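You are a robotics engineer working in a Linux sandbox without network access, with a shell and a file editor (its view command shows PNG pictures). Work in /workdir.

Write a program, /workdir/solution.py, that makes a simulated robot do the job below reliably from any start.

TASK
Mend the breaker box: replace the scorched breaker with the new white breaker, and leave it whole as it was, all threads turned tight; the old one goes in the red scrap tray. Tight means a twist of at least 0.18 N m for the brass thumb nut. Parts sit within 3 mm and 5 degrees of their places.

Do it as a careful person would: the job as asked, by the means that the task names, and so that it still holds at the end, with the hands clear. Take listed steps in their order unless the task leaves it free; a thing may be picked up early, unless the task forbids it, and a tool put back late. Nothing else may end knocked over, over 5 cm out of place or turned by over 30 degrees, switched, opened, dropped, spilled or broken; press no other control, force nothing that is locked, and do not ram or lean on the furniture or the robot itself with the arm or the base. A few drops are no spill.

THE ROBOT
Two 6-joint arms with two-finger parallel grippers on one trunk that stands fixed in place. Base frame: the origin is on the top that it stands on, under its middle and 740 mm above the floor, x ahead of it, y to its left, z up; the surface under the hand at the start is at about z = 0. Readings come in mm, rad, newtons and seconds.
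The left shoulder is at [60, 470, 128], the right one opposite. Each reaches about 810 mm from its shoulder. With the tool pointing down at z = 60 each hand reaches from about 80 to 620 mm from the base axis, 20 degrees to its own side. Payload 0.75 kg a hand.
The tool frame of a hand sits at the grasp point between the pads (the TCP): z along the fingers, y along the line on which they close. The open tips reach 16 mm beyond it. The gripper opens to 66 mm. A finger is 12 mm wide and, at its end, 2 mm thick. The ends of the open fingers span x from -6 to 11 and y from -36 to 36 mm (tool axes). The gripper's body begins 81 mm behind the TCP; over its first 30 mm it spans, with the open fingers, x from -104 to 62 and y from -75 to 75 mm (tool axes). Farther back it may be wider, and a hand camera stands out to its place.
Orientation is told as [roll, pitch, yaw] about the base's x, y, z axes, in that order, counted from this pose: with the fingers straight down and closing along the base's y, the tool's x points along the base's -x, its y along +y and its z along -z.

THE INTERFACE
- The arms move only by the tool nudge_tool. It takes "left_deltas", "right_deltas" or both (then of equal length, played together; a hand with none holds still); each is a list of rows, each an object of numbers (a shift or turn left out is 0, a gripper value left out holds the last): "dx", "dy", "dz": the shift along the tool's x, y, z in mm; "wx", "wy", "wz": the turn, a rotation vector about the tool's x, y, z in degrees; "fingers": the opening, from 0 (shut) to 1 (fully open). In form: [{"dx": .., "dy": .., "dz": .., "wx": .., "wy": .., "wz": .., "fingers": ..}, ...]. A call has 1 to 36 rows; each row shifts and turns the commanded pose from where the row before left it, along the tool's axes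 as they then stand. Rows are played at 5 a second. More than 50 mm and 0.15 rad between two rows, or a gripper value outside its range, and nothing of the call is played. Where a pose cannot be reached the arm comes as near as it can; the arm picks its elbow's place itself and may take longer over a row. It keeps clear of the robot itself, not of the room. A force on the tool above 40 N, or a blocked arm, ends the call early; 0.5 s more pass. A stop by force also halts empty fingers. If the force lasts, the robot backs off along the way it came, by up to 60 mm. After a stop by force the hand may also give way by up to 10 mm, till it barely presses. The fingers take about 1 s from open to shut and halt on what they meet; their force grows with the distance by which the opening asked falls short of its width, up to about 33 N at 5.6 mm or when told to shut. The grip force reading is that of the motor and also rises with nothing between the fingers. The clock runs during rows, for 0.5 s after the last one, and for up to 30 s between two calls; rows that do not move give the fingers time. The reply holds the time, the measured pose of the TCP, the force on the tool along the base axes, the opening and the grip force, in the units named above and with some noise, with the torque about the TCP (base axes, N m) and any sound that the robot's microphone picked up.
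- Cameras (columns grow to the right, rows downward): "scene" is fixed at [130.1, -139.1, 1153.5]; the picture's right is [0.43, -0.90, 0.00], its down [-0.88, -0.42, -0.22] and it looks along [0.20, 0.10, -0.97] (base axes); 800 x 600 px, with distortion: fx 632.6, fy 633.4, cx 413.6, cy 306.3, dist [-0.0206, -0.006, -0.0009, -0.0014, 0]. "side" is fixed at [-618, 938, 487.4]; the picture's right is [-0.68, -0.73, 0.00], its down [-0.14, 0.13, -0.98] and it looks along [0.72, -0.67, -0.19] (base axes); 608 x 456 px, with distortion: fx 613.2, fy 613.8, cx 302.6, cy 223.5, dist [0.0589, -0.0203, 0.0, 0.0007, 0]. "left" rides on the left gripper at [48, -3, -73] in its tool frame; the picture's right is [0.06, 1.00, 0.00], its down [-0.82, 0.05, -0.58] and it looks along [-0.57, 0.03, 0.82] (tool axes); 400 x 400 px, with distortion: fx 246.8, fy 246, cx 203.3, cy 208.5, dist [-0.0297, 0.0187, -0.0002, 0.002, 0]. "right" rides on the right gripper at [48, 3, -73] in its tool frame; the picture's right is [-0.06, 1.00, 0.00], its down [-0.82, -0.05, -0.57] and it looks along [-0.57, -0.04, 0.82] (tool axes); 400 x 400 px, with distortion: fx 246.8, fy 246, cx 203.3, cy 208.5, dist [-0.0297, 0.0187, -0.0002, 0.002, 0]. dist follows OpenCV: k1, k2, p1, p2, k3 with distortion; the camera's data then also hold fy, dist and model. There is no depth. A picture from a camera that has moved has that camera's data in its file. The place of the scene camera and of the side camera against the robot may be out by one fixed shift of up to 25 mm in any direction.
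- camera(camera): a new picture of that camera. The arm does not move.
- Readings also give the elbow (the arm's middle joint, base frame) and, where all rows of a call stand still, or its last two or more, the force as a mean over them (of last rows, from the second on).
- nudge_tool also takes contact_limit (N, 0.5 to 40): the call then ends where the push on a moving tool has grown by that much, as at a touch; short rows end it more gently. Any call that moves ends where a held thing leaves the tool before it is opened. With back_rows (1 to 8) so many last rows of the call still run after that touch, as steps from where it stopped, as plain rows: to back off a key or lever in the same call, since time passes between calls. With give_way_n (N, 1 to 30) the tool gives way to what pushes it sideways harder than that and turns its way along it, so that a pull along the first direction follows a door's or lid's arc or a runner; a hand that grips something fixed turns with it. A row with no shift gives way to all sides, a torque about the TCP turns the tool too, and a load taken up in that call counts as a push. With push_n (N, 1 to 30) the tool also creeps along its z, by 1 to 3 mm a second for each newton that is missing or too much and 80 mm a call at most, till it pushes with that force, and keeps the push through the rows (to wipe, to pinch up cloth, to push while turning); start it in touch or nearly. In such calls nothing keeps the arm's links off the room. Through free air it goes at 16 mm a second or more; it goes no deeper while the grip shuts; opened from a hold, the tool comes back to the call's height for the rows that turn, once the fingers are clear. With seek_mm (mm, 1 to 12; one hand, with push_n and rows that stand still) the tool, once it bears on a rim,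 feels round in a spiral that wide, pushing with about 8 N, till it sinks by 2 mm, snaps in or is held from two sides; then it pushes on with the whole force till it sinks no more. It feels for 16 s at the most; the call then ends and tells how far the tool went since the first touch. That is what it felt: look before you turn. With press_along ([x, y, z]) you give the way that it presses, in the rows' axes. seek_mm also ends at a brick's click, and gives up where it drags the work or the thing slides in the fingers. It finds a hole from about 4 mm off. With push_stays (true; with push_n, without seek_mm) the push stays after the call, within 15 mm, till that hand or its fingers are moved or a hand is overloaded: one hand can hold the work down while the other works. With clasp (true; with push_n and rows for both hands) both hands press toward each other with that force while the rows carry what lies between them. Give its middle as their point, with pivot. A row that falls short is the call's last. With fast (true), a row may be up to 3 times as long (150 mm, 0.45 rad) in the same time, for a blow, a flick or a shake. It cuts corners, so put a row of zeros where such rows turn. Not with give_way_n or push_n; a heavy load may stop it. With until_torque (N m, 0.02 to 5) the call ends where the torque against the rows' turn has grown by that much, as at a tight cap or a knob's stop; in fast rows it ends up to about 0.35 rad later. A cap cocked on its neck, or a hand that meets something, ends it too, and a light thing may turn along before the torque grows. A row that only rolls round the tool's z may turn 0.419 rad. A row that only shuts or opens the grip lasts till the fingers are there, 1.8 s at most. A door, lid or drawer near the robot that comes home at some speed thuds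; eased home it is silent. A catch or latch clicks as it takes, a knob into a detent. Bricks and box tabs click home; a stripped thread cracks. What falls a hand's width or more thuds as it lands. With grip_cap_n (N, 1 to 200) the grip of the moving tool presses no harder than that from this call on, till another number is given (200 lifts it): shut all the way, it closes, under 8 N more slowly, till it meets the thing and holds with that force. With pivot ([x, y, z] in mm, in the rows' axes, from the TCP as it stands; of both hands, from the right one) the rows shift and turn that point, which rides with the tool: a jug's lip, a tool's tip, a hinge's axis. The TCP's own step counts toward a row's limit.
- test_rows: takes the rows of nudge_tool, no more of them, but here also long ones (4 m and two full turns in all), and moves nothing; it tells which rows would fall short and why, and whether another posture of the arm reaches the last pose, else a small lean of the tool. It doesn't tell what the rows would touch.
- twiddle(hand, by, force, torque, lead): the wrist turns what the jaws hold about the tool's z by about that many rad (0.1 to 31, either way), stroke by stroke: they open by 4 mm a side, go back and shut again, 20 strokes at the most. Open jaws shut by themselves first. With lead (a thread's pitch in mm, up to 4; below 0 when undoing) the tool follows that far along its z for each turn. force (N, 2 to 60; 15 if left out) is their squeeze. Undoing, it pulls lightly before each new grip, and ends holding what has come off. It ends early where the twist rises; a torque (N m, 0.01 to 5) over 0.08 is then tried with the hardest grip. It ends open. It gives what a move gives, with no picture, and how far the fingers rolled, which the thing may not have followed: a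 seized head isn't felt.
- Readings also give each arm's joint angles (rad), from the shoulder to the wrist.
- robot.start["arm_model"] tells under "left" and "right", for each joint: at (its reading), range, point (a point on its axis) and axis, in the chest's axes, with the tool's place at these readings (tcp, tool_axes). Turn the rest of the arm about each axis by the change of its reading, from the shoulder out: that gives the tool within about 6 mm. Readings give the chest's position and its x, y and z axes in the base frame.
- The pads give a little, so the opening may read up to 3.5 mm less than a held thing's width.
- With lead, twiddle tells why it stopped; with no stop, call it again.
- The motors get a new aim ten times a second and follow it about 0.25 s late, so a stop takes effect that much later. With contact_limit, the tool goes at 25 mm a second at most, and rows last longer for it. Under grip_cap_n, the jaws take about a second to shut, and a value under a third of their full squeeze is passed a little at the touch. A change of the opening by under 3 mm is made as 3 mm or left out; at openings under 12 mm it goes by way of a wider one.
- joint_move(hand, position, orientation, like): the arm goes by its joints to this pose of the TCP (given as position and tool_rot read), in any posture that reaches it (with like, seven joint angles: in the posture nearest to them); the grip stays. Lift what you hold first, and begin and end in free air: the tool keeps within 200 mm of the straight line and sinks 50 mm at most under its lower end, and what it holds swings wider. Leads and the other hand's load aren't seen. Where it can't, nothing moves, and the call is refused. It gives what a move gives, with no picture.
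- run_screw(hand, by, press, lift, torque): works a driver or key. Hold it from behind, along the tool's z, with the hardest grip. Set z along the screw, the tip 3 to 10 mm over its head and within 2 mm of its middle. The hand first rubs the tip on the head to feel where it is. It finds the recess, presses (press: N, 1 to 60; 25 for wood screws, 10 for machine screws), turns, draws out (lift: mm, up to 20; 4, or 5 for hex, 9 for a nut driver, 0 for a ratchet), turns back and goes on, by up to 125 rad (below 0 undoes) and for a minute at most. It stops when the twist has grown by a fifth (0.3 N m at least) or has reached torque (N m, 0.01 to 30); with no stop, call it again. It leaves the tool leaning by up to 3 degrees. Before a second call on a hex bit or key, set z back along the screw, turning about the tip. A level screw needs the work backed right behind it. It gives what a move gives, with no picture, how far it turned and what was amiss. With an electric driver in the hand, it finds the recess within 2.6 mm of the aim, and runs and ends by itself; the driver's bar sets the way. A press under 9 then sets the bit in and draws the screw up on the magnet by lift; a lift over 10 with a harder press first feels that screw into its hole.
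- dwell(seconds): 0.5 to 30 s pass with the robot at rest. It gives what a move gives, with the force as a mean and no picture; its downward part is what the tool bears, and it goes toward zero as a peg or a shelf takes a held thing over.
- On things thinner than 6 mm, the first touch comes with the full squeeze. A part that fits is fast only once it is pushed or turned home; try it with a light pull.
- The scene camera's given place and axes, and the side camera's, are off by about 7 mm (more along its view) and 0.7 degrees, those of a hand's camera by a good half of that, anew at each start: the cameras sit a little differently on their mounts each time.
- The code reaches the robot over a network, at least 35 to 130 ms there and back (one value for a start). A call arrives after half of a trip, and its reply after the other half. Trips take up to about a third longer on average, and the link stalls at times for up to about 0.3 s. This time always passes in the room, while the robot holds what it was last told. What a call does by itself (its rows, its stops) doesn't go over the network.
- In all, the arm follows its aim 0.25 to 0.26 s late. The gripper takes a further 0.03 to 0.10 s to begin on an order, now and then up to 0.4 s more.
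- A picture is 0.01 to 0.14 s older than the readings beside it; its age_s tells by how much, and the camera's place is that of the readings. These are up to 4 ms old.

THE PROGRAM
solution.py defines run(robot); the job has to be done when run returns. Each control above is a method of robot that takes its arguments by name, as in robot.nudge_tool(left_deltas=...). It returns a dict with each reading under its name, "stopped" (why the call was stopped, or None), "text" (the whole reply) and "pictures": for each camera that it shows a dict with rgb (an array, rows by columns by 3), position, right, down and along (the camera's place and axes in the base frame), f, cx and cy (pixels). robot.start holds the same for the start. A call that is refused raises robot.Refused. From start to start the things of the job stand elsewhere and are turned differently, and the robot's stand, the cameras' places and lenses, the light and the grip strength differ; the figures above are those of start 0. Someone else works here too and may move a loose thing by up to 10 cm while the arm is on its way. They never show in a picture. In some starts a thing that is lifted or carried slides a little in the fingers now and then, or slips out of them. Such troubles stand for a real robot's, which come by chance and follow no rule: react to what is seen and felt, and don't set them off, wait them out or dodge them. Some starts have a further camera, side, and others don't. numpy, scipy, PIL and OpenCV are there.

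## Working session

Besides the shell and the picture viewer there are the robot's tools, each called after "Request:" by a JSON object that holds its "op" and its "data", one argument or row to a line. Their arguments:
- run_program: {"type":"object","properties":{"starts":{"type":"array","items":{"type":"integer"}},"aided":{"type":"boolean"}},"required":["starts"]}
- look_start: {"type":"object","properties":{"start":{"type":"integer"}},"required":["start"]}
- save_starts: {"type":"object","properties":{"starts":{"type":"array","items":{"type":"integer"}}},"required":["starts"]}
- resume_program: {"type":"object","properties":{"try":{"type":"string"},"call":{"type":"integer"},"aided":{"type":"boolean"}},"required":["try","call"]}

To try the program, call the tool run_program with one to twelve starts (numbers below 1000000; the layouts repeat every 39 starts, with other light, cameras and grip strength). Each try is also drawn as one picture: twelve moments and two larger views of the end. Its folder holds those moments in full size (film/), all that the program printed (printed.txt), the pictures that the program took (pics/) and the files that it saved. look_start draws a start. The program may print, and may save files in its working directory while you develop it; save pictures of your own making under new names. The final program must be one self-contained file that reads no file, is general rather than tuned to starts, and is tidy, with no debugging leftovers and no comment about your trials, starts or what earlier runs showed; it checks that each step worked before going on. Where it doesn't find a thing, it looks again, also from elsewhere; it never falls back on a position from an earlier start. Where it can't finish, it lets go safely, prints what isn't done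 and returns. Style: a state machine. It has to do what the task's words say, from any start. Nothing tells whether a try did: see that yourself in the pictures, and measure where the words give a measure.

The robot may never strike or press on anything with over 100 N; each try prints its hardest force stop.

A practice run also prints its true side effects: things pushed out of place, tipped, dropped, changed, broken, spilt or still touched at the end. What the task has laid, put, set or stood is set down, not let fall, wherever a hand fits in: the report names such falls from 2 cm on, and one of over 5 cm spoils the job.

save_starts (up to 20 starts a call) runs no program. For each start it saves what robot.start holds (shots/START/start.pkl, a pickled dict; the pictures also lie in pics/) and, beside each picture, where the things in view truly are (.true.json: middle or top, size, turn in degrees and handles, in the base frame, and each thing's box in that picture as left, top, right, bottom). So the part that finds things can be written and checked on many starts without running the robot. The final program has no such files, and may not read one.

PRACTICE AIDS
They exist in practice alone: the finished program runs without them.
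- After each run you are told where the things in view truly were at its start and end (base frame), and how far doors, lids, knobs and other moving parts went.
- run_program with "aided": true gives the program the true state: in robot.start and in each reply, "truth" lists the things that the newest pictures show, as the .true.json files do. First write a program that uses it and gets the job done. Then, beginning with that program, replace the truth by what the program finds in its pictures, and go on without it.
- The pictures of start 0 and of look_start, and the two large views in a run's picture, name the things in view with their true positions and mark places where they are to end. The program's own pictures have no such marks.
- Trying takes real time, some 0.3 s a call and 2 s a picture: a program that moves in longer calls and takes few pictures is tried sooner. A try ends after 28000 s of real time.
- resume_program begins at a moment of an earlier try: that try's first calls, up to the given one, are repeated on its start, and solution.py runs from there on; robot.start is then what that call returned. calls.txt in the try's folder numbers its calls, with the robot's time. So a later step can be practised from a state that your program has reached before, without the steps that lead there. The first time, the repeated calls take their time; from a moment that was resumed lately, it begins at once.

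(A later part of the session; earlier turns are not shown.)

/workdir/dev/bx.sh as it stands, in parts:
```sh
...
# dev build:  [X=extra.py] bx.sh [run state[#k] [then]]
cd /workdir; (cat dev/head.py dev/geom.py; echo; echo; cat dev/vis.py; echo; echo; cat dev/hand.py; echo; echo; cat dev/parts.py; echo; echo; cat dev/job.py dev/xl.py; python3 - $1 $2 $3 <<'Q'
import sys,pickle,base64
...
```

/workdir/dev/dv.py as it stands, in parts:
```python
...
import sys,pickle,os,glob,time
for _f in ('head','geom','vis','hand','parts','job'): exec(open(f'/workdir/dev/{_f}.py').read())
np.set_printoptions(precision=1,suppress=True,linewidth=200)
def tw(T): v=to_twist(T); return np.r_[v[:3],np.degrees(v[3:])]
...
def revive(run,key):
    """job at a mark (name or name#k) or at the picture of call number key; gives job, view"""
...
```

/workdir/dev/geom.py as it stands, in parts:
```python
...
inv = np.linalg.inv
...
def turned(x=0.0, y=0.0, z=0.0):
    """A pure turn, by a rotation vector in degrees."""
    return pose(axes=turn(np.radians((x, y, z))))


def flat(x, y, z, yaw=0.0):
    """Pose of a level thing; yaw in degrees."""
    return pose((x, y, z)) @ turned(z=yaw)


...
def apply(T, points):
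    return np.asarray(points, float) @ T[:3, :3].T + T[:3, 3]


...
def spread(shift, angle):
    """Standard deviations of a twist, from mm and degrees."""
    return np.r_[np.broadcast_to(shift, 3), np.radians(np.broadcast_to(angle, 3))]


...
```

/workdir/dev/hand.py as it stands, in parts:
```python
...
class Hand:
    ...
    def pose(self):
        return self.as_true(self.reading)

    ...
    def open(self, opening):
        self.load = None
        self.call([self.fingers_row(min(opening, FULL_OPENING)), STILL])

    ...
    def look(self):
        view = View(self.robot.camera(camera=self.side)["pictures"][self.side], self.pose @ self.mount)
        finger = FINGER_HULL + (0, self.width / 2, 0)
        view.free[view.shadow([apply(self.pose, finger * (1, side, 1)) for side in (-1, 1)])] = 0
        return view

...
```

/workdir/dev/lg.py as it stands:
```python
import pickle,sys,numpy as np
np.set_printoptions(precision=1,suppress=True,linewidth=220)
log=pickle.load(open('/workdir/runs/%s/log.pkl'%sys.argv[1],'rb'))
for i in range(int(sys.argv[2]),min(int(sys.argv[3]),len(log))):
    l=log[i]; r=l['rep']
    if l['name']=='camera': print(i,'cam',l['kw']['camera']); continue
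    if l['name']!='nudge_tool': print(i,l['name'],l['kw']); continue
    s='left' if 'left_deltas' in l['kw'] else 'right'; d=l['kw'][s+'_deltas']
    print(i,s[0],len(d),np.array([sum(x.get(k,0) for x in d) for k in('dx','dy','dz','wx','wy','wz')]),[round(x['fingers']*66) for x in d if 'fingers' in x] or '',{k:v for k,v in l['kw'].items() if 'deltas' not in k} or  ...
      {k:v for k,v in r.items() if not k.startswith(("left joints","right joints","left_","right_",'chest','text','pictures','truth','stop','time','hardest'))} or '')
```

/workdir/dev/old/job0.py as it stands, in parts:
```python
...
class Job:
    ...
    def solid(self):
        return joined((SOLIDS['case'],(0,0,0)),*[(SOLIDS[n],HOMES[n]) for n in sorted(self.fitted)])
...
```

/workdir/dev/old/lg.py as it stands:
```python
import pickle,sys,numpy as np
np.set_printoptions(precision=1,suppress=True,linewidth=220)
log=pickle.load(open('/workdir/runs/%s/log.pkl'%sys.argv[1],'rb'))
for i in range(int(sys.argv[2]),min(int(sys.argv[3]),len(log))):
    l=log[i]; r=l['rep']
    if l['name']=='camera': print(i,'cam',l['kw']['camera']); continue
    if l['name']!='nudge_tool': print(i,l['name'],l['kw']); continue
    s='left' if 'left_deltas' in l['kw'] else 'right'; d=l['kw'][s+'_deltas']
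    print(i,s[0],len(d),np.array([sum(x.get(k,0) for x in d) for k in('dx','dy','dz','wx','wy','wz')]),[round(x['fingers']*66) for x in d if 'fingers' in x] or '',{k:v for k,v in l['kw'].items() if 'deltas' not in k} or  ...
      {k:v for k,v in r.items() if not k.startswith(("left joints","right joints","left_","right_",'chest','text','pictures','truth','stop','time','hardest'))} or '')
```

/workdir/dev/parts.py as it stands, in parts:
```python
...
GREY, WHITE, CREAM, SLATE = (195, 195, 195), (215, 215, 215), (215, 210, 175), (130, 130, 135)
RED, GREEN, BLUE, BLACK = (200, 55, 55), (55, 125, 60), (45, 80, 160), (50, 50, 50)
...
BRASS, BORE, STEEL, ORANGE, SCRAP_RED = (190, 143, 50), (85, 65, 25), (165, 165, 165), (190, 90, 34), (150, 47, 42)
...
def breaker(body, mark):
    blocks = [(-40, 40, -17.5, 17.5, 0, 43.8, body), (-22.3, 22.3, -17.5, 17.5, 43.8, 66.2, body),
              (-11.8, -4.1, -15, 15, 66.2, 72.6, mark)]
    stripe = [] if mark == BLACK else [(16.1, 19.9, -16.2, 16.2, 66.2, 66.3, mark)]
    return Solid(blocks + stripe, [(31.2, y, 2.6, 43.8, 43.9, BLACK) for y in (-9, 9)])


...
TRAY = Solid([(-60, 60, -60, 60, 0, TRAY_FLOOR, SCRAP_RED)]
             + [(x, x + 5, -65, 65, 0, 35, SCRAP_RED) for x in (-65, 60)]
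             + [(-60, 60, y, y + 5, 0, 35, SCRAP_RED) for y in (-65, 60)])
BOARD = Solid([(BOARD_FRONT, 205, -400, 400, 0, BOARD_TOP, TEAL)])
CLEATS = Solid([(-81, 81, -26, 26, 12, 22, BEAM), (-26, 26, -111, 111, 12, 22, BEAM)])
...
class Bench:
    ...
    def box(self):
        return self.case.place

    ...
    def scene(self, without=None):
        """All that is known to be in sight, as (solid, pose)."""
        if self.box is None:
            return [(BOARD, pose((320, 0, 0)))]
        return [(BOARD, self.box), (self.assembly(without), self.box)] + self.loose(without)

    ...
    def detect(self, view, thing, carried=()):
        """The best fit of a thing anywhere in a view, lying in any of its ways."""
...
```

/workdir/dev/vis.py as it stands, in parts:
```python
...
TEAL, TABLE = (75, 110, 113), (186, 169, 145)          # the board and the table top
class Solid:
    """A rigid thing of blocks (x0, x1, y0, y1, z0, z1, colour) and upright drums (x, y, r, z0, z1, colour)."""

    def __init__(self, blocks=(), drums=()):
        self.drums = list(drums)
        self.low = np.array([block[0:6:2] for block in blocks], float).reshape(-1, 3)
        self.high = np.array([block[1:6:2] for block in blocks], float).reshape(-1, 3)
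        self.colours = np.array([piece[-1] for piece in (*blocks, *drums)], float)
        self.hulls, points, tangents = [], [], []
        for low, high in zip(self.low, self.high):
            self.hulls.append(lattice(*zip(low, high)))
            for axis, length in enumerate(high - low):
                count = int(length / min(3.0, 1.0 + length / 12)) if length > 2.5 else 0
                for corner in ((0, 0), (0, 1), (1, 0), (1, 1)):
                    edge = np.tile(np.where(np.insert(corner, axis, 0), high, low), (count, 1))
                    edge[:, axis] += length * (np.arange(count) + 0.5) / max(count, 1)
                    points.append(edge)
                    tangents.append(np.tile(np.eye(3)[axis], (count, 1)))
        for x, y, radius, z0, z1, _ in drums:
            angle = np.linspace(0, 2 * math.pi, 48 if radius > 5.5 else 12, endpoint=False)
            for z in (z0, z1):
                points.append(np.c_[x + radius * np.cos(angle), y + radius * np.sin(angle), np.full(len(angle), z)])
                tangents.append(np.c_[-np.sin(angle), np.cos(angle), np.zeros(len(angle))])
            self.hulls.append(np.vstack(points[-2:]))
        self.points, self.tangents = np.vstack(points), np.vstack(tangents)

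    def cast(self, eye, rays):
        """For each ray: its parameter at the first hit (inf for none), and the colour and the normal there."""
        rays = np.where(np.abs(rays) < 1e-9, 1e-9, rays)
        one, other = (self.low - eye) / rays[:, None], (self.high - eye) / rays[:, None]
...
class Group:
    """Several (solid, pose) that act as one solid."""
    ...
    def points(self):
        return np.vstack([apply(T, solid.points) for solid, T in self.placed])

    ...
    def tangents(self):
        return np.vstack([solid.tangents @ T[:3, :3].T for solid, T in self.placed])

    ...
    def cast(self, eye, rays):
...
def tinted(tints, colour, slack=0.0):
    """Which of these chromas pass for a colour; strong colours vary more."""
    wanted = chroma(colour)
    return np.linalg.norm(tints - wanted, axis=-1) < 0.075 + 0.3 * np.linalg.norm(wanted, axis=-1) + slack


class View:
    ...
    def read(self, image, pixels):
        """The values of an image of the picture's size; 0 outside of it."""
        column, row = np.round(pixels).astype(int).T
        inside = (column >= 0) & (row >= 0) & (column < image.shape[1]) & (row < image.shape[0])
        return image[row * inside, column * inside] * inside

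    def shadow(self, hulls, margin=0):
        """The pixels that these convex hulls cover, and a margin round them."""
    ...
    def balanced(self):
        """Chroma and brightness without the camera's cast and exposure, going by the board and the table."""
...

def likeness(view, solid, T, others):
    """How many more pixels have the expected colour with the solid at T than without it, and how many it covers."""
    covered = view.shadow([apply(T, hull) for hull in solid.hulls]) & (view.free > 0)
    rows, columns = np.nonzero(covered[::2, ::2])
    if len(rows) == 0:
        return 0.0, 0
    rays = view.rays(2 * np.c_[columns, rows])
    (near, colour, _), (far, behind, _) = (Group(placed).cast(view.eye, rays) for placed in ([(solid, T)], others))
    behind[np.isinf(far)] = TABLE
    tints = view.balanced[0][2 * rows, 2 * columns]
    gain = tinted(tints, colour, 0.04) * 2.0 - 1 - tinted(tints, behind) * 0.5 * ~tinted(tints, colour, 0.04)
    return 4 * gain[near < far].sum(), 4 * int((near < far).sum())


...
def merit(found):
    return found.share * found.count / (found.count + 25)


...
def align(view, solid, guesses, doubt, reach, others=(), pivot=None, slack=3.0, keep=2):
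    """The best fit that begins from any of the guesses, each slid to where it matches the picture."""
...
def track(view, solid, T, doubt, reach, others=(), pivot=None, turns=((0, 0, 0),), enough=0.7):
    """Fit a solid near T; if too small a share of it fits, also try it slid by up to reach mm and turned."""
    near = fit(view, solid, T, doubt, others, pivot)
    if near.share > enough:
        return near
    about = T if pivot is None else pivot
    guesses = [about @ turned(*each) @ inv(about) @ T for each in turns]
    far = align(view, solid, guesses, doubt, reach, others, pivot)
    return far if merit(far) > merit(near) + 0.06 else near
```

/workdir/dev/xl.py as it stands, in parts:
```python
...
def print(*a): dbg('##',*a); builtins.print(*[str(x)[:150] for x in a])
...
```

View /workdir/tmp/a.png

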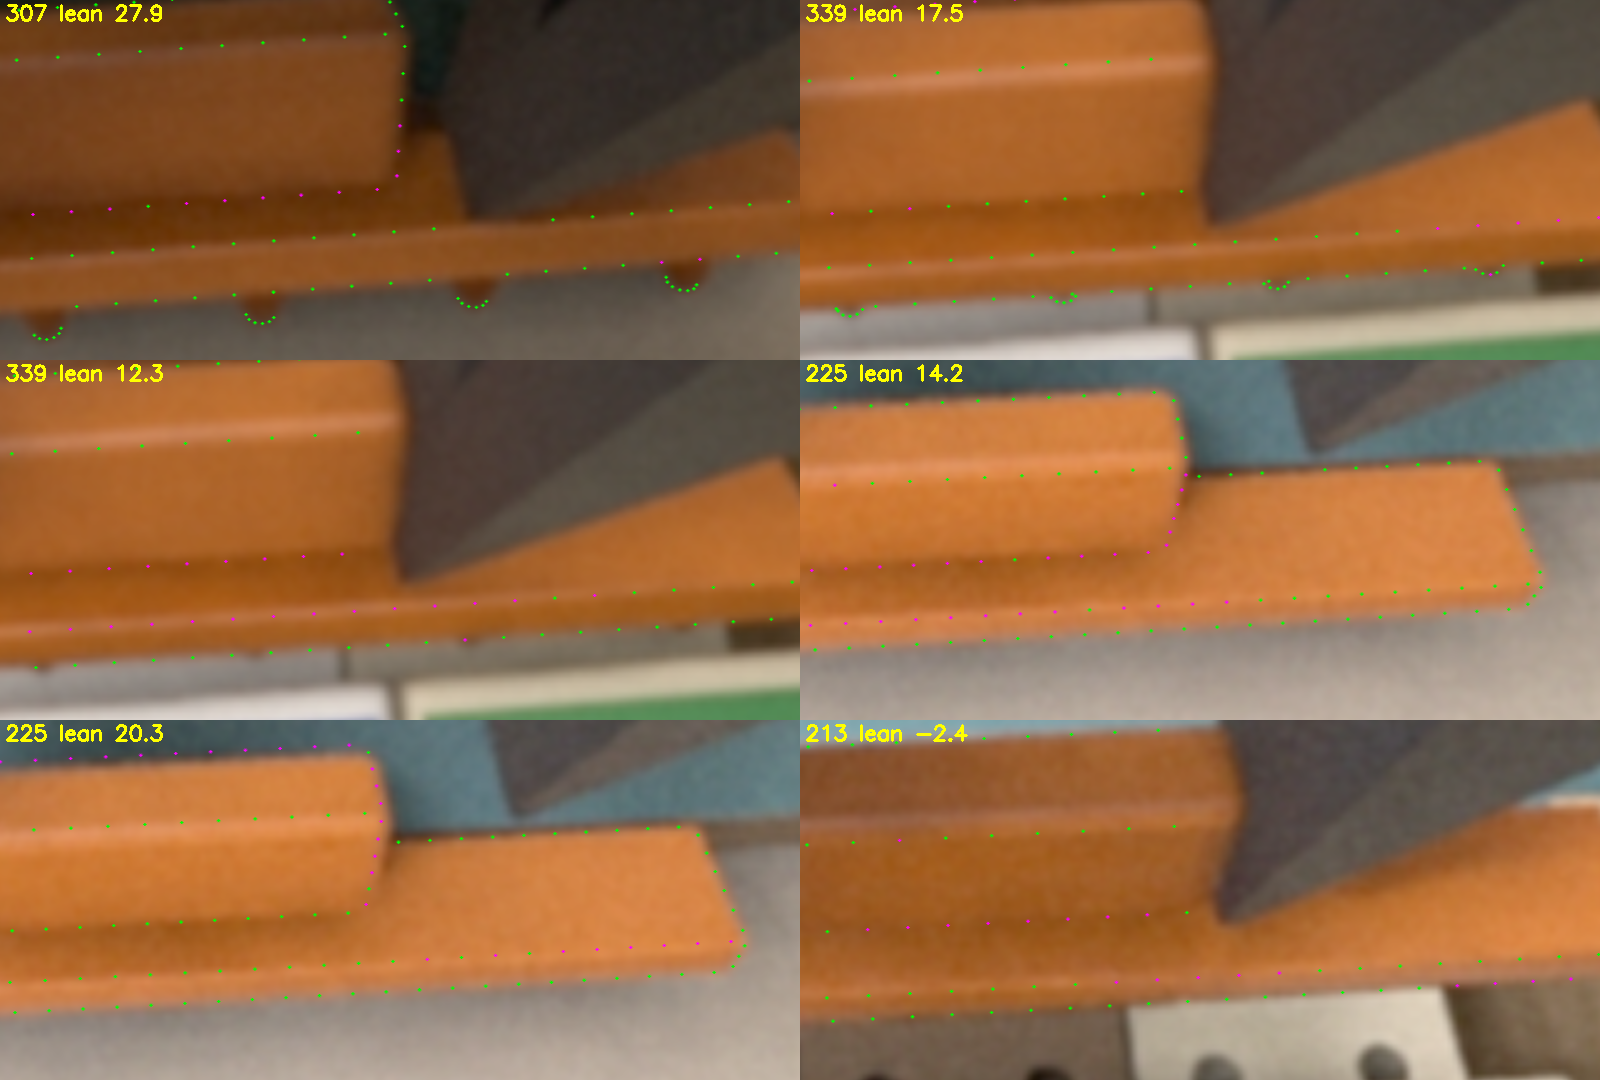

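```bash
cd /workdir && awk '/== take:new/{f=1} /== screw_down:right/{f=0} f' runs/018_start2/dbg.txt | grep -v " box " | cut -c1-190
```

```text
== take:new 329 t 609.4 shift [-0.6 -0.7 -1.2] [-1.7 -1.2 -2.4]
   grip right lean 0 True open 58.5 tilt 0 yaw 11 0.5s
   333 new breaker 0.93 241 [-0.6  0.2 -0.1  0.1 -0.  -0.7] 0.1s
   335 new breaker 0.84 236 [ 0.1  0.7 -0.2  0.3  0.  -0. ] 0.1s
   339 new breaker 0.76 172 [-0.1  0.3 -0.2  0.3 -0.1 -0.2] 0.1s
== lift:new 342 t 630.9 shift [-0.6 -0.7 -1.2] [-1.7 -1.2 -2.4]
   344 new breaker 0.69 156 [ 0.3 -0.1  0.1  0.   0.2 -0. ] 0.1s
   true [([360.0, -208.0, 67.0], -170.0, 0)]
== insert:new 344 t 632.9 shift [-0.6 -0.7 -1.2] [-1.7 -1.2 -2.4]
   346 new breaker 0.70 155 [-0.6 -0.1  0.3  0.   0.6  0.3] 0.1s
   348 new breaker 0.72 161 [-0.  0.  0. -0.  0. -0.] 0.1s
   350 new breaker 0.71 159 [ 0. -0. -0. -0.  0. -0.] 0.1s
   352 new breaker 0.73 162 [ 0.  -0.   0.   0.  -0.1  0.1] 0.1s
   358 new breaker 0.70 157 [-0.1  0.   0.  -0.   0.2 -0. ] 0.1s
   settle 8 [-0.1 -0.5 -0.5 -0.6 -0.3 -0.1]
   sink False 15 [ 0.1  0.5 78.1  0.6  0.3  0.1] [ 2.5  1.3 50.5  0.4  0.1 -0.2] [-0.3 -2.4  0.9]
   ! 382 {'stopped': 'stopped in row 8 (right hand): it sank and bears again, or is held from two sides; the commanded pose is now the measured one', 'the right tool went since the first tou
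   push 6 {'seek_mm': 2} dz -49.1 [-5.3 -7.5 -1.9] h 1.4
   sink True 0 [0.3 2.8 1.4 1.3 0.1 0. ] [0.3 2.8 1.4 1.3 0.1 0. ] [-5.3 -7.5 -1.9]
   true [([318.0, -45.0, 58.0], -89.0, 0)]
== press_home:new 382 t 676.0 shift [-0.4  0.5 -1.5] [-1.4 -1.5 -2.5]
   ! 383 {'heard': 'snap'}
   push 23  dz -1.5 [-4.  -8.4 23.3] h -0.1
   384 new breaker 0.75 113 [-0.3 -0.  -0.1 -0.   2.6  0.2] 0.1s
   387 new breaker 0.76 167 [-0.2  0.2 -0.   0.6  0.2  0.2] 0.1s
   true [([318.0, -45.0, 57.0], -89.0, 0)]
== take:busbar 387 t 681.4 shift [-1.1 -0.3 -1.5] [-1.3 -1.4 -2.1]
   grip right lean 0 True open 53.0 tilt 6 yaw 0 0.1s
   391 busbar 0.86 133 [ 2.   0.2 -2.3 -0.5 -6.  -0.3] 0.0s
   393 busbar 0.61 102 [-1.   0.3  0.5 -1.5  3.1 -0.6] 0.3s
   398 busbar 0.55 82 [-0.1 -0.9 -1.1 -0.6  0.7 -0.3] 0.3s
   settle 12 [ 2.  -0.5  0.2  0.2  0.1 -0.4]
== lift:busbar 411 t 706.6 shift [-0.5  0.5  0.5] [-0.2 -0.9 -1.5]
   413 busbar 0.63 78 [-0.1  0.2 -1.6 -0.9 -0.3 -0.9] 0.1s
   true [([192.0, 0.0, 32.0], -91.0, 9)]
== insert:busbar 413 t 708.6 shift [-0.1  0.3 -0.1] [ 0.1 -1.5 -1.7]
   415 busbar 0.65 79 [ 1.1  0.1 -1.5 -0.9 -1.3 -0.4] 0.1s
   417 busbar 0.71 86 [ 0.1 -0.1 -0.1 -0.  -0.4  0. ] 0.0s
   419 busbar 0.73 88 [ 0.  -0.  -0.1 -0.1  0.1 -0. ] 0.1s
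   425 busbar 0.88 107 [ 0.1 -0.  -0.1  0.  -0.3  0. ] 0.0s
   431 busbar 0.89 73 [-0.   0.  -0.   0.1 -1.1  0. ] 0.1s
   settle 9 [-0.6 -0.6 -0.3  0.2  0.8 -0. ]
   sink True 2 [ 0.6  0.6 13.3 -0.2 -0.8  0. ] [ 0.4  0.   4.5 -0.8  0.  -0.1] [ -9.  -12.7  -2.1]
   true [([350.0, -45.0, 74.0], -90.0, 4)]
== press_home:busbar 442 t 732.1 shift [-1.  -0.3 -1.5] [-1.5 -1.9 -2.3]
   ! 443 {'heard': 'snap'}
   push 23  dz -4.7 [-3.9 -8.9 26.2] h -0.2
   444 busbar 0.85 23 [ 0.3  0.1 -0.1  0.4 -1.  -0.5] 0.1s
   447 busbar 0.95 73 [ 0.5 -0.1  0.1  0.4 -0.8 -0. ] 0.1s
   true [([349.0, -45.0, 70.0], -89.0, 0)]
== take:cover 447 t 737.5 shift [-1.2 -0.6 -1.6] [-1.6 -1.9 -2.4]
   grip right lean 0 True open 23.0 tilt 1 yaw 90 0.0s
   451 cover 0.79 213 [ 0.2 -0.9  0.5 -0.7  0.1  0.4] 0.1s
   453 cover 0.80 122 [ 0.3  0.8 -0.6  0.3  0.  -0.2] 0.1s
   459 cover 0.83 103 [ 0.4  0.1  0.3 -0.  -0.  -0.2] 0.1s
== lift:cover 462 t 753.3 shift [-1.2 -0.6 -1.6] [-1.6 -1.9 -2.4]
   464 cover 0.66 63 [ 0.5 -0.1  0.5  0.5  0.3  0.8] 0.0s
   true [([104.0, -186.0, 49.0], -89.0, 1)]
== insert:cover 464 t 755.3 shift [-1.2 -0.6 -1.6] [-1.6 -1.9 -2.4]
   466 cover 0.71 69 [-0.1  0.2  0.2 -0.8 -0.1 -0.7] 0.1s
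   468 cover 0.67 65 [-0. -0. -0. -0.  0.  0.] 0.1s
   470 cover 0.66 64 [ 0.1 -0.  -0.  -0.  -0.   0. ] 0.0s
   475 cover 0.70 71 [-0.4 -0.4  0.2 -1.5  0.  -0.4] 0.1s
   480 cover 0.75 75 [ 0.4  0.1 -0.2  0.6 -0.1  0.4] 0.0s
   sink True 8 [ 0.1 -0.4 27.8  0.1 -0.1  0.4] [ 0.1  0.3  0.  -0.4  0.6 -0.2] [-3.1 -5.2  4.5]
   true [([319.0, -44.0, 67.0], -90.0, 0)]
== press_home:cover 491 t 777.1 shift [-1.2 -0.1 -1.2] [-1.3 -1.8 -2.4]
   push 3  dz -0.3 [-3.2 -4.8  6.3] h -0.2
   493 cover 0.80 67 [-0.1  0.3  0.1  0.5 -0.3  0.2] 0.0s
   496 cover 0.80 119 [ 0.2  0.2  0.5  0.1 -0.6  0.4] 0.1s
   true [([319.0, -44.0, 67.0], -90.0, 0)]
== take:right 496 t 782.9 shift [-1.2 -0.4 -1. ] [-1.4 -1.8 -2.2]
   grip right lean 0 True open 38.5 tilt 0 yaw 90 2.4s
   500 left thumb nut 0.82 66 [ 0.9  0.1  1.6  0.2  0.1 -0. ] 0.0s
   502 left thumb nut 0.82 65 [ 0.2 -0.1 -0.7 -0.3  0.1  0. ] 0.1s
   506 left thumb nut 0.89 70 [ 0.6 -0.1 -0.3 -0.2 -0.1 -0. ] 0.0s
   settle 8 [ 0.6  0.1  0.4 -0.3  0.1 -0.1]
== lift:right 515 t 802.7 shift [-1.6 -2.1 -0.8] [-1.5 -0.9 -1.7]
   517 left thumb nut 0.80 48 [-0.3  0.4  1.5 -0.4 -2.   0.1] 0.0s
   true [([319.0, 112.0, 20.0], -21.0, 0), ([287.0, -188.0, 46.0], 1.0, 1)]
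== insert:right 517 t 804.7 shift [-1.6 -2.1 -0.8] [-1.5 -0.9 -1.7]
   519 left thumb nut 0.79 49 [-0.5  0.3  1.7  0.9 -1.2  0.1] 0.0s
   521 left thumb nut 0.79 49 [ 0.2 -0.1 -0.1 -0.2 -0.6 -0. ] 0.0s
   522 left thumb nut 0.71 44 [-0.  -0.   0.1 -0.1 -0.1 -0. ] 0.1s
   527 left thumb nut 0.79 49 [-0.   0.1 -0.1  0.1  0.3  0. ] 0.1s
   settle 11 [ 1.   0.5 -0.6 -0.7  0.  -0.2]
   539 left thumb nut 0.75 46 [ 0.   0.1 -0.2  0.2  0.   0. ] 0.0s
   settle 10 [ 0.3  0.9 -0.8 -0.6  0.5  0.1]
   sink True 2 [-0.3 -0.9 22.8  0.6 -0.5 -0.1] [ 0.4  1.3 10.1  0.1  0.3 -0.1] [-3.5 -3.8  0.4]
   true [([319.0, 112.0, 20.0], -21.0, 0), ([319.0, -126.0, 93.0], 7.0, 4)]
== press_home:right 551 t 830.5 shift [-0.9 -1.3 -1.3] [-1.4 -1.2 -2.1]
   push 2  dz -4.6 [-2.7 -2.9  3.1] h 5.5
   553 left thumb nut 0.84 52 [ 0.2 -0.1 -0.4  0.2  0.8 -0. ] 0.0s
   556 left thumb nut 0.59 47 [-0.3 -1.4 -0.   0.5 -0.1 -0. ] 0.2s
## Trouble: the right thumb nut is not where it was.
   true [([319.0, 112.0, 20.0], -21.0, 0), ([319.0, -126.0, 87.0], 7.0, 0)]
== recover:right 556 t 835.8 shift [-1.  -1.  -0.9] [-1.4 -1.4 -2.2]
   true [([319.0, 112.0, 20.0], -21.0, 0), ([319.0, -126.0, 87.0], 7.0, 0)]
== search:right 558 t 838.7 shift [-1.  -1.  -0.9] [-1.4 -1.4 -2.2]
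   560 detect right thumb nut 0.91 73 (array([ 315.9, -125.4,   86. ]), 0, 3) [([319.0, 112.0, 20.0], -21.0, 0), ([319.0, -126.0, 87.0], 7.0, 0)] 0.8s
   562 detect right thumb nut 0.89 71 (array([ 316.1, -125.1,   85.6]), 0, 3) [([319.0, 112.0, 20.0], -21.0, 0), ([319.0, -126.0, 87.0], 7.0, 0)] 0.7s
   true [([319.0, 112.0, 20.0], -21.0, 0), ([319.0, -126.0, 87.0], 7.0, 0)]
```

```bash
cd /workdir && python3 dev/lg.py 018_start2 364 384 | cut -c1-190; python3 dev/lg.py 018_start7 277 294 | cut -c1-190
```

```text
364 r 1 [ 2.6  1.6  2.9 -0.4  0.6  0. ]   -> [315.4, -44.8, 160.6] [ 2.  -1.9 93. ] F [8.6, 15.3, 0.5] tz -0.04 w 44.5 650.1  
365 r 1 [-1.6 -1.  -2.3  0.5 -0.7 -0. ]   -> [315.3, -44.8, 160.8] [ 2.  -1.9 93. ] F [4.0, 6.4, -4.2] tz 0.0 w 44.5 650.9  
366 r 1 [-0.6 -0.3 -1.6  0.2 -0.3 -0. ]   -> [316.2, -43.4, 163.7] [ 1.6 -2.7 93. ] F [8.1, 13.3, -0.6] tz 0.0 w 44.5 651.7  
367 r 1 [ 0.6  0.1  4.7 -0.1  0.1  0.1]   -> [315.9, -42.8, 160.6] [ 1.5 -3.  92.9] F [10.8, 16.3, 0.3] tz 0.01 w 44.5 652.5  
368 r 1 [ 0.6 -0.6  4.8  0.1  0.1  0.1]   -> [317.1, -43.4, 158.4] [ 1.1 -2.9 92.9] F [8.4, 12.6, 0.9] tz -0.02 w 44.5 653.3  
369 r 1 [-0.3  0.4  2.8 -0.2 -0.1  0. ]   -> [317.3, -43.2, 155.9] [ 1.  -3.  92.9] F [8.6, 12.2, 0.8] tz 0.03 w 44.5 654.1  
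370 r 1 [ 0.1 -0.1  2.4  0.  -0.   0. ]   -> [317.4, -42.9, 155.9] [ 1.  -3.1 92.9] F [6.9, 9.3, 1.0] tz 0.01 w 44.5 654.8  
371 r 1 [-0.7 -0.3 -1.1  0.1 -0.2 -0. ]   -> [316.4, -42.0, 152.9] [ 1.2 -3.4 92.9] F [4.7, 8.2, -1.4] tz -0.03 w 44.5 655.7  
372 r 1 [ 2.7  0.6  3.6 -0.2  0.7  0. ]   -> [316.2, -44.1, 150.8] [ 1.3 -2.9 92.9] F [8.5, 13.2, 0.8] tz -0.01 w 44.5 656.5  
373 r 1 [ 0.3 -0.7 13.6 -0.9  1.3  0.1]   -> [315.9, -44.2, 149.0] [ 1.4 -2.7 92.9] F [-3.0, -3.3, -1.2] tz -0.05 w 44.5 657.2  
374 r 1 [ 0.  -0.1  0.9 -0.1  0.1  0. ]   -> [315.9, -44.0, 146.5] [ 1.6 -2.5 92.8] F [-4.1, -6.4, -2.2] tz -0.01 w 44.5 658.0  
375 r 1 [-1.8 -1.5  2.8  0.2 -0.3  0. ]   -> [315.7, -43.6, 142.1] [ 1.9 -2.1 92.8] F [-6.6, -9.7, -2.8] tz -0.03 w 44.5 658.8  
376 r 1 [ 0.2 -0.4  3.8  0.1 -0.   0. ]   -> [317.2, -42.3, 140.6] [ 1.6 -2.3 92.8] F [-0.6, 1.0, 0.6] tz 0.0 w 44.5 659.6  
377 r 1 [-0.2 -0.1 -0.4  0.  -0.  -0. ]   -> [317.7, -42.4, 139.3] [ 1.4 -2.3 92.8] F [0.4, -0.2, 0.8] tz -0.04 w 44.5 660.4  
378 r 1 [-0.3  0.5  1.7 -0.1 -0.1  0. ]   -> [318.5, -42.3, 136.5] [ 1.3 -2.4 92.7] F [2.8, 4.0, 2.2] tz -0.01 w 44.5 661.2  
379 r 1 [ 0.4  0.8  1.  -0.2  0.1 -0.3]   -> [318.5, -42.4, 136.4] [ 1.4 -2.4 92.7] F [-0.3, 0.3, -1.2] tz -0.03 w 44.5 661.9  
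380 r 1 [-2.6  2.5  1.4  0.1 -0.2 -0.4]   -> [318.4, -42.3, 136.3] [ 1.4 -2.4 92.7] F [-0.2, -0.8, 0.3] tz 0.02 w 44.5 662.7  
381 r 1 [-0. -0.  0.  0. -0. -0.]   -> [318.3, -42.3, 136.1] [ 1.4 -2.4 92.7] F [-0.3, -2.4, 0.9] tz 0.02 w 44.5 663.5  
382 r 8 [0. 0. 0. 0. 0. 0.]  {'push_n': 6, 'press_along': [0.01738825079473818, 0.0013255139523136548, 0.9998479343115436], 'seek_mm': 2} -> [316.1, -41.8, 87.0] [ 1.4 -3.3 92.9] F [-5.3, -7
383 r 8 [0. 0. 0. 0. 0. 0.]  {'push_n': 23, 'press_along': [0.03330207452493248, 0.0012612774740480652, 0.9994445362357377]} -> [316.2, -42.2, 85.5] [ 1.  -4.  92.7] F [-4.0, -8.4, 23.3] tz 
277 r 1 [ 0.2  0.   4.5 -0.   0.  -0. ]   -> [322.3, -53.9, 149.1] [ -0.3  -3.  -91.4] F [0.5, -0.1, 2.5] tz 0.01 w 44.4 427.9  
278 r 1 [ 0.2  0.   2.9 -0.   0.  -0. ]   -> [322.0, -54.3, 145.7] [ -0.4  -3.1 -91.4] F [0.7, 1.3, 2.1] tz -0.02 w 44.4 428.7  
279 r 1 [ 0.2  0.   3.  -0.   0.  -0. ]   -> [321.7, -54.6, 141.1] [ -0.4  -3.1 -91.4] F [1.4, 1.6, 1.0] tz 0.01 w 44.4 429.5  
280 r 1 [ 0.2  0.   5.  -0.   0.  -0. ]   -> [321.8, -54.5, 136.9] [ -0.4  -3.  -91.3] F [0.5, 1.6, 0.3] tz 0.0 w 44.4 430.3  
281 r 1 [ 0.1  0.   4.1 -0.   0.1  0.3]   -> [321.5, -54.6, 133.5] [ -0.3  -2.9 -91.7] F [0.1, 1.4, 1.0] tz 0.03 w 44.4 431.1  
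282 r 1 [-0.8  1.4  4.  -0.4 -0.2 -0.4]   -> [322.0, -54.8, 127.9] [ -0.1  -2.8 -91.4] F [1.2, 2.4, 1.1] tz -0.03 w 44.4 431.9  
283 r 1 [ 1.6  0.9  4.2 -0.   0.  -0. ]   -> [322.6, -54.1, 125.1] [  0.   -2.8 -91.3] F [-3.3, -6.0, -1.5] tz -0.01 w 44.4 432.7  
284 r 1 [ 0.6 -0.9  1.9  0.4 -0.   0.5]   -> [322.3, -54.6, 122.5] [ -0.2  -3.2 -91.6] F [-5.2, -7.2, -2.0] tz 0.01 w 44.4 433.5  
285 r 1 [-0.9 -0.7  6.5  0.1 -0.2 -0. ]   -> [322.5, -54.4, 117.4] [ -0.2  -3.  -91.6] F [0.5, 1.9, 0.6] tz 0.02 w 44.4 434.4  
286 r 1 [ 0.3 -0.3  4.7  0.   0.2 -0. ]   -> [322.1, -54.6, 113.5] [ -0.1  -3.  -91.6] F [0.3, 0.9, 1.3] tz 0.04 w 44.4 435.1  
287 r 1 [ 0.1 -0.1  4.  -0.1  0.1 -0. ]   -> [322.1, -55.0, 109.5] [ -0.1  -2.9 -91.6] F [0.7, -0.3, 2.1] tz -0.01 w 44.4 435.9  
288 r 1 [ 0.3  0.3  3.3  0.1 -0.2 -0. ]   -> [322.3, -54.3, 105.4] [ -0.1  -3.  -91.7] F [0.9, -0.4, 1.5] tz 0.01 w 44.4 436.7  
289 r 1 [ 0.1 -0.1  5.  -0.1  0.2 -0.4]   -> [321.6, -55.2, 100.0] [ -0.2  -2.9 -91.4] F [1.4, 1.6, 1.6] tz -0.04 w 44.4 437.5  
290 r 1 [ 1.6  0.9  2.7 -0.1  0.2 -0. ]   -> [322.2, -54.2, 97.3] [ -0.1  -2.9 -91.3] F [-1.6, -0.7, 1.9] tz 0.02 w 44.4 438.3  
291 r 1 [-1.4 -1.   6.   0.1 -0.2 -0. ]   -> [321.6, -55.3, 91.0] [ -0.1  -2.8 -91.2] F [0.9, 0.8, 1.3] tz 0.0 w 44.4 439.1  
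292 r 1 [ 2.3  1.3  1.7 -0.3  0.5  0.5]   -> [321.4, -55.1, 88.2] [ -0.3  -3.  -91.5] F [-3.7, -5.7, -0.2] tz 0.04 w 44.4 439.9  
293 r 8 [0. 0. 0. 0. 0. 0.]  {'push_n': 23, 'press_along': [0.00185806600440533, 0.0004317112658090024, 0.9999981806063979]} -> [321.8, -54.3, 84.3] [  0.2  -1.8 -91.3] F [-3.8, -6.1, 23.4] 
```

```bash
cd /workdir && python3 - <<'E'
def sub(p,pairs):
    p='/workdir/dev/'+p; s=open(p).read()
    for a,b in pairs:
        assert s.count(a)==1,(p,a,s.count(a)); s=s.replace(a,b)
    open(p,'w').write(s)
sub('vis.py',[
('''    """A rigid thing of blocks (x0, x1, y0, y1, z0, z1, colour) and upright drums (x, y, r, z0, z1, colour)."""

    def __init__(self, blocks=(), drums=()):''','''    """A rigid thing of blocks (x0, x1, y0, y1, z0, z1, colour) and upright drums (x, y, r, z0, z1, colour).

    If only some of its edges are sharp in a picture, sharp(x, y, z) tells their points.
    """

    def __init__(self, blocks=(), drums=(), sharp=None):'''),
('''        self.points, self.tangents = np.vstack(points), np.vstack(tangents)
''','''        self.points, self.tangents = np.vstack(points), np.vstack(tangents)
        if sharp is not None:
            kept = [sharp(*point) for point in self.points]
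            self.points, self.tangents = self.points[kept], self.tangents[kept]
'''),
('''def likeness(view, solid, T, others):
    """How many more pixels have the expected colour with the solid at T than without it, and how many it covers."""
    covered = view.shadow([apply(T, hull) for hull in solid.hulls]) & (view.free > 0)
    rows, columns = np.nonzero(covered[::2, ::2])
    if len(rows) == 0:
        return 0.0, 0
    rays = view.rays(2 * np.c_[columns, rows])
    (near, colour, _), (far, behind, _) = (Group(placed).cast(view.eye, rays) for placed in ([(solid, T)], others))
    behind[np.isinf(far)] = TABLE
    tints = view.balanced[0][2 * rows, 2 * columns]
    gain = tinted(tints, colour, 0.04) * 2.0 - 1 - tinted(tints, behind) * 0.5 * ~tinted(tints, colour, 0.04)
    return 4 * gain[near < far].sum(), 4 * int((near < far).sum())
''','''def likeness(view, solid, T, others):
    """Of a sample of the pixels in which a solid should show: how many have its colour, less those that have not."""
    covered = view.shadow([apply(T, hull) for hull in solid.hulls]) & (view.free > 0)
    rows, columns = 2 * np.array(np.nonzero(covered[::2, ::2]))
    if len(rows) == 0:
        return 0
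    rays = view.rays(np.c_[columns, rows])
    near, colour, _ = Group([(solid, T)]).cast(view.eye, rays)
    right = tinted(view.balanced[0][rows, columns], colour, 0.04)
    return (2 * right - 1)[near < Group(others).cast(view.eye, rays)[0]].sum()
'''),
('''    return far if merit(far) > merit(near) + 0.06 else near
''','''    return far if merit(far) > merit(near) + 0.06 else near


def track_lean(view, solid, T, reach, others):
    """Fit a slim thing, whose edges look much alike at several leans about its y; its colours decide."""
    middle, fits = pose(solid.points.mean(0)), []
    for lean in range(-32, 33, 8):
        about = T @ middle @ turned(y=lean)
        found = align(view, solid, [about @ inv(middle)], spread((3, 3, 2), (2, 3, 3)), reach, others, about)
        fits.append((likeness(view, solid, found.pose, others), found))
    best = max(score for score, _ in fits)
    return max((found for score, found in fits if score >= best - 0.03 * abs(best)), key=merit)
''')])
sub('parts.py',[
('''    return Solid(blocks + stripe, [(31.2, y, 2.6, 43.8, 43.9, BLACK) for y in (-9, 9)])
''','''    holes_and_screws = [(x, y, 2.6, 43.8, 43.9, paint) for x, paint in ((31.2, BLACK), (-31.2, WHITE)) for y in (-9, 9)]
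    return Solid(blocks + stripe, holes_and_screws)
'''),
('''             + [(x, x + 5, -65, 65, 0, 35, SCRAP_RED) for x in (-65, 60)]
             + [(-60, 60, y, y + 5, 0, 35, SCRAP_RED) for y in (-65, 60)])
''','''             + [(x, x + 2, -60, 60, 0, 33, SCRAP_RED) for x in (-60, 58)]
             + [(-60, 60, y, y + 2, 0, 33, SCRAP_RED) for y in (-60, 58)]
             + [(x, x + 5, -65, 65, 33, 34.5, SCRAP_RED) for x in (-65, 60)]
             + [(-65, 65, y, y + 5, 33, 34.5, SCRAP_RED) for y in (-65, 60)],
             sharp=lambda x, y, z: z > 34 and max(abs(x), abs(y)) > 64 and min(abs(x), abs(y)) < 52)
'''),
])
E
cat > tmp/t.py <<'E'
exec(open('/workdir/dev/dv.py').read())
for run,ks in (('018_start2',(37,39,41,43,245,247,251,253,257,259,261,263,271,273,282,286,288,290,292,294,302)),('018_start7',(37,39,243,245,251))):
  for k in ks:
    j,v=revive(run,k); b=j.bench; H=j.hand
    v=j.look(wide=True); T=b.box@flat(110,-320,12)
    f=track(v,TRAY,T@flat(9,-12,0,4),spread((6,6,2),(1,1,6)),25,b.scene(b.tray)+H.carried,turns=[(0,0,y) for y in(-8,0,8)])
    b.tray.place=None
    d=b.detect(v,b.tray,H.carried)
    print(run,k,bool(H.load),'%.2f %d'%(f.share,f.count),tw(inv(T)@f.pose),'| %.2f %d'%(d.share,d.count),d.pose is not None and tw(inv(T)@d.pose))
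E
python3 tmp/t.py
```

```text
018_start2 37 False 1.00 140 [ 3.3  1.7 -0.3  0.3 -0.8  0.4] | 1.00 140 [ 3.4  1.7 -0.4 -0.3 -1.  90.4]
018_start2 39 False 1.00 140 [ 3.6  1.5 -0.6  0.2 -0.8  0.2] | 1.00 140 [ 3.6  1.5 -0.7 -0.5 -0.8 90.2]
018_start2 41 False 0.78 57 [-4.4  2.3  0.  -0.2 -1.3 -0. ] | 1.00 72 [-3.2  1.8  1.1 -1.1  2.9 -0.4]
018_start2 43 False 1.00 140 [ 4.4  1.2 -0.7  0.3 -0.7 -0.2] | 1.00 140 [ 4.2  0.1 -5.2  0.2 -0.3 -0.2]
018_start2 245 True 0.90 35 [-0.9 -9.6 -0.7  0.  -0.2 -0.3] | 0.85 33 [ -4.3 -60.7  -3.3  -0.3   7.3  -0.1]
018_start2 247 True 0.96 44 [ -0.9 -14.6  -0.3   0.2  -0.1  -0.2] | 0.92 34 [ -1.  -51.5  -0.3  -1.1  -1.4  89.8]
018_start2 251 True 0.74 45 [-1.4  0.8 -1.5 -0.3 -0.1 -1.4] | 0.70 30 [-34.8  -1.1  -4.2  -4.2   3.7  90. ]
018_start2 253 True 0.68 40 [-0.7  0.5 -1.2 -0.3 -0.3 -1.6] | 0.72 41 [-1.5 -3.7  2.9 -0.6  3.4  0.3]
018_start2 257 True 1.00 63 [-2.5  1.5 -0.9 -0.2 -0.2  0.3] | 0.81 35 [-29.7  -1.2  -4.7  -4.4   0.3   0.2]
018_start2 259 True 0.72 42 [-1.   0.8 -1.1 -0.3 -0.3 -1.5] | 0.53 31 [ -5.6 -14.1   0.4   4.1   4.8  90. ]
018_start2 261 True 0.93 63 [-5.8  3.4 -2.9 -0.7  0.7  0.1] | 0.63 44 [-13.5  10.   -0.1   8.1  -3.3  88.4]
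018_start2 263 True 0.67 41 [-1.5  0.4 -1.9 -0.3  0.  -1.5] | 1.00 61 [-1.8  0.7  0.8 -3.5 -1.3  0.2]
018_start2 271 True 1.00 64 [ 3.1  7.  -0.5 -0.2 -0.1 -0.9] | 0.49 34 [-0.7 -2.4 -0.5  2.1  5.7 88.9]
018_start2 273 True 1.00 59 [ 6.5  7.3  0.3 -0.2 -0.2 -1. ] | 0.53 31 [ 2.5 -7.8  0.1  4.2  4.7 88.9]
018_start2 282 True 0.77 51 [ 6.1  5.3 -1.7 -0.4 -0.1 -2.3] | 0.57 27 [-26.3   6.4  -1.5  -2.4   3.3   1.8]
018_start2 286 True 1.00 62 [ 5.2  5.9 -1.1 -0.2 -0.7 -0.8] | 0.51 22 [-30.1   6.4  -2.1  -2.5   1.2   2. ]
018_start2 288 True 0.99 69 [ 0.3  1.4 -1.7 -0.5  0.3 -0.2] | 0.64 39 [-5.6 16.2  2.2  2.4 -4.1  2.8]
018_start2 290 True 0.71 39 [ 4.2 -0.2 -1.1 -0.1  0.1 -2.1] | 1.00 55 [ 2.4 -0.8  1.4 -5.5  1.  -0.5]
018_start2 292 True 1.00 52 [ 2.9  1.1 -0.8 -0.1 -0.8 -0.5] | 0.80 32 [-23.1  -0.8  -2.8  -4.5  -1.6  -0.8]
018_start2 294 True 0.96 49 [ 2.6  0.8 -0.3 -0.1 -1.  -0.6] | 0.87 41 [-27.6  -0.3  -2.3  -3.8  -1.6  -1.1]
018_start2 302 False 0.93 86 [-0.2  0.7 -1.6 -1.2  0.9 -1.5] | 0.81 29 [-56.3   0.4  -3.1  -4.3   3.5  89.1]
018_start7 37 False 1.00 140 [-3.1  4.  -0.7  0.3  0.5  0. ] | 0.90 126 [-1.2  3.4 -3.9 -2.7 -3.4 90.2]
018_start7 39 False 1.00 140 [-2.1  3.7 -0.8  0.3  0.4  0.1] | 0.88 123 [-0.5  2.8 -3.9  0.3 -2.8  0.3]
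018_start7 243 True 0.89 33 [ -0.6 -10.9  -0.    0.1  -0.1  -0.2] | 0.92 35 [ -3.8 -36.6  -2.8   0.5   6.5  -0.1]
018_start7 245 True 0.96 48 [  0.2 -12.4   1.1   0.3  -0.1  -0.3] | 0.94 31 [ -0.  -59.    0.9   0.2  -0.5  -0.3]
018_start7 251 False 0.73 57 [ 2.8 -2.7  1.2 -0.1 -0.2 -0.3] | 0.83 29 [  0.9 -62.4  -0.6  -4.2  -4.5  89.6]
```

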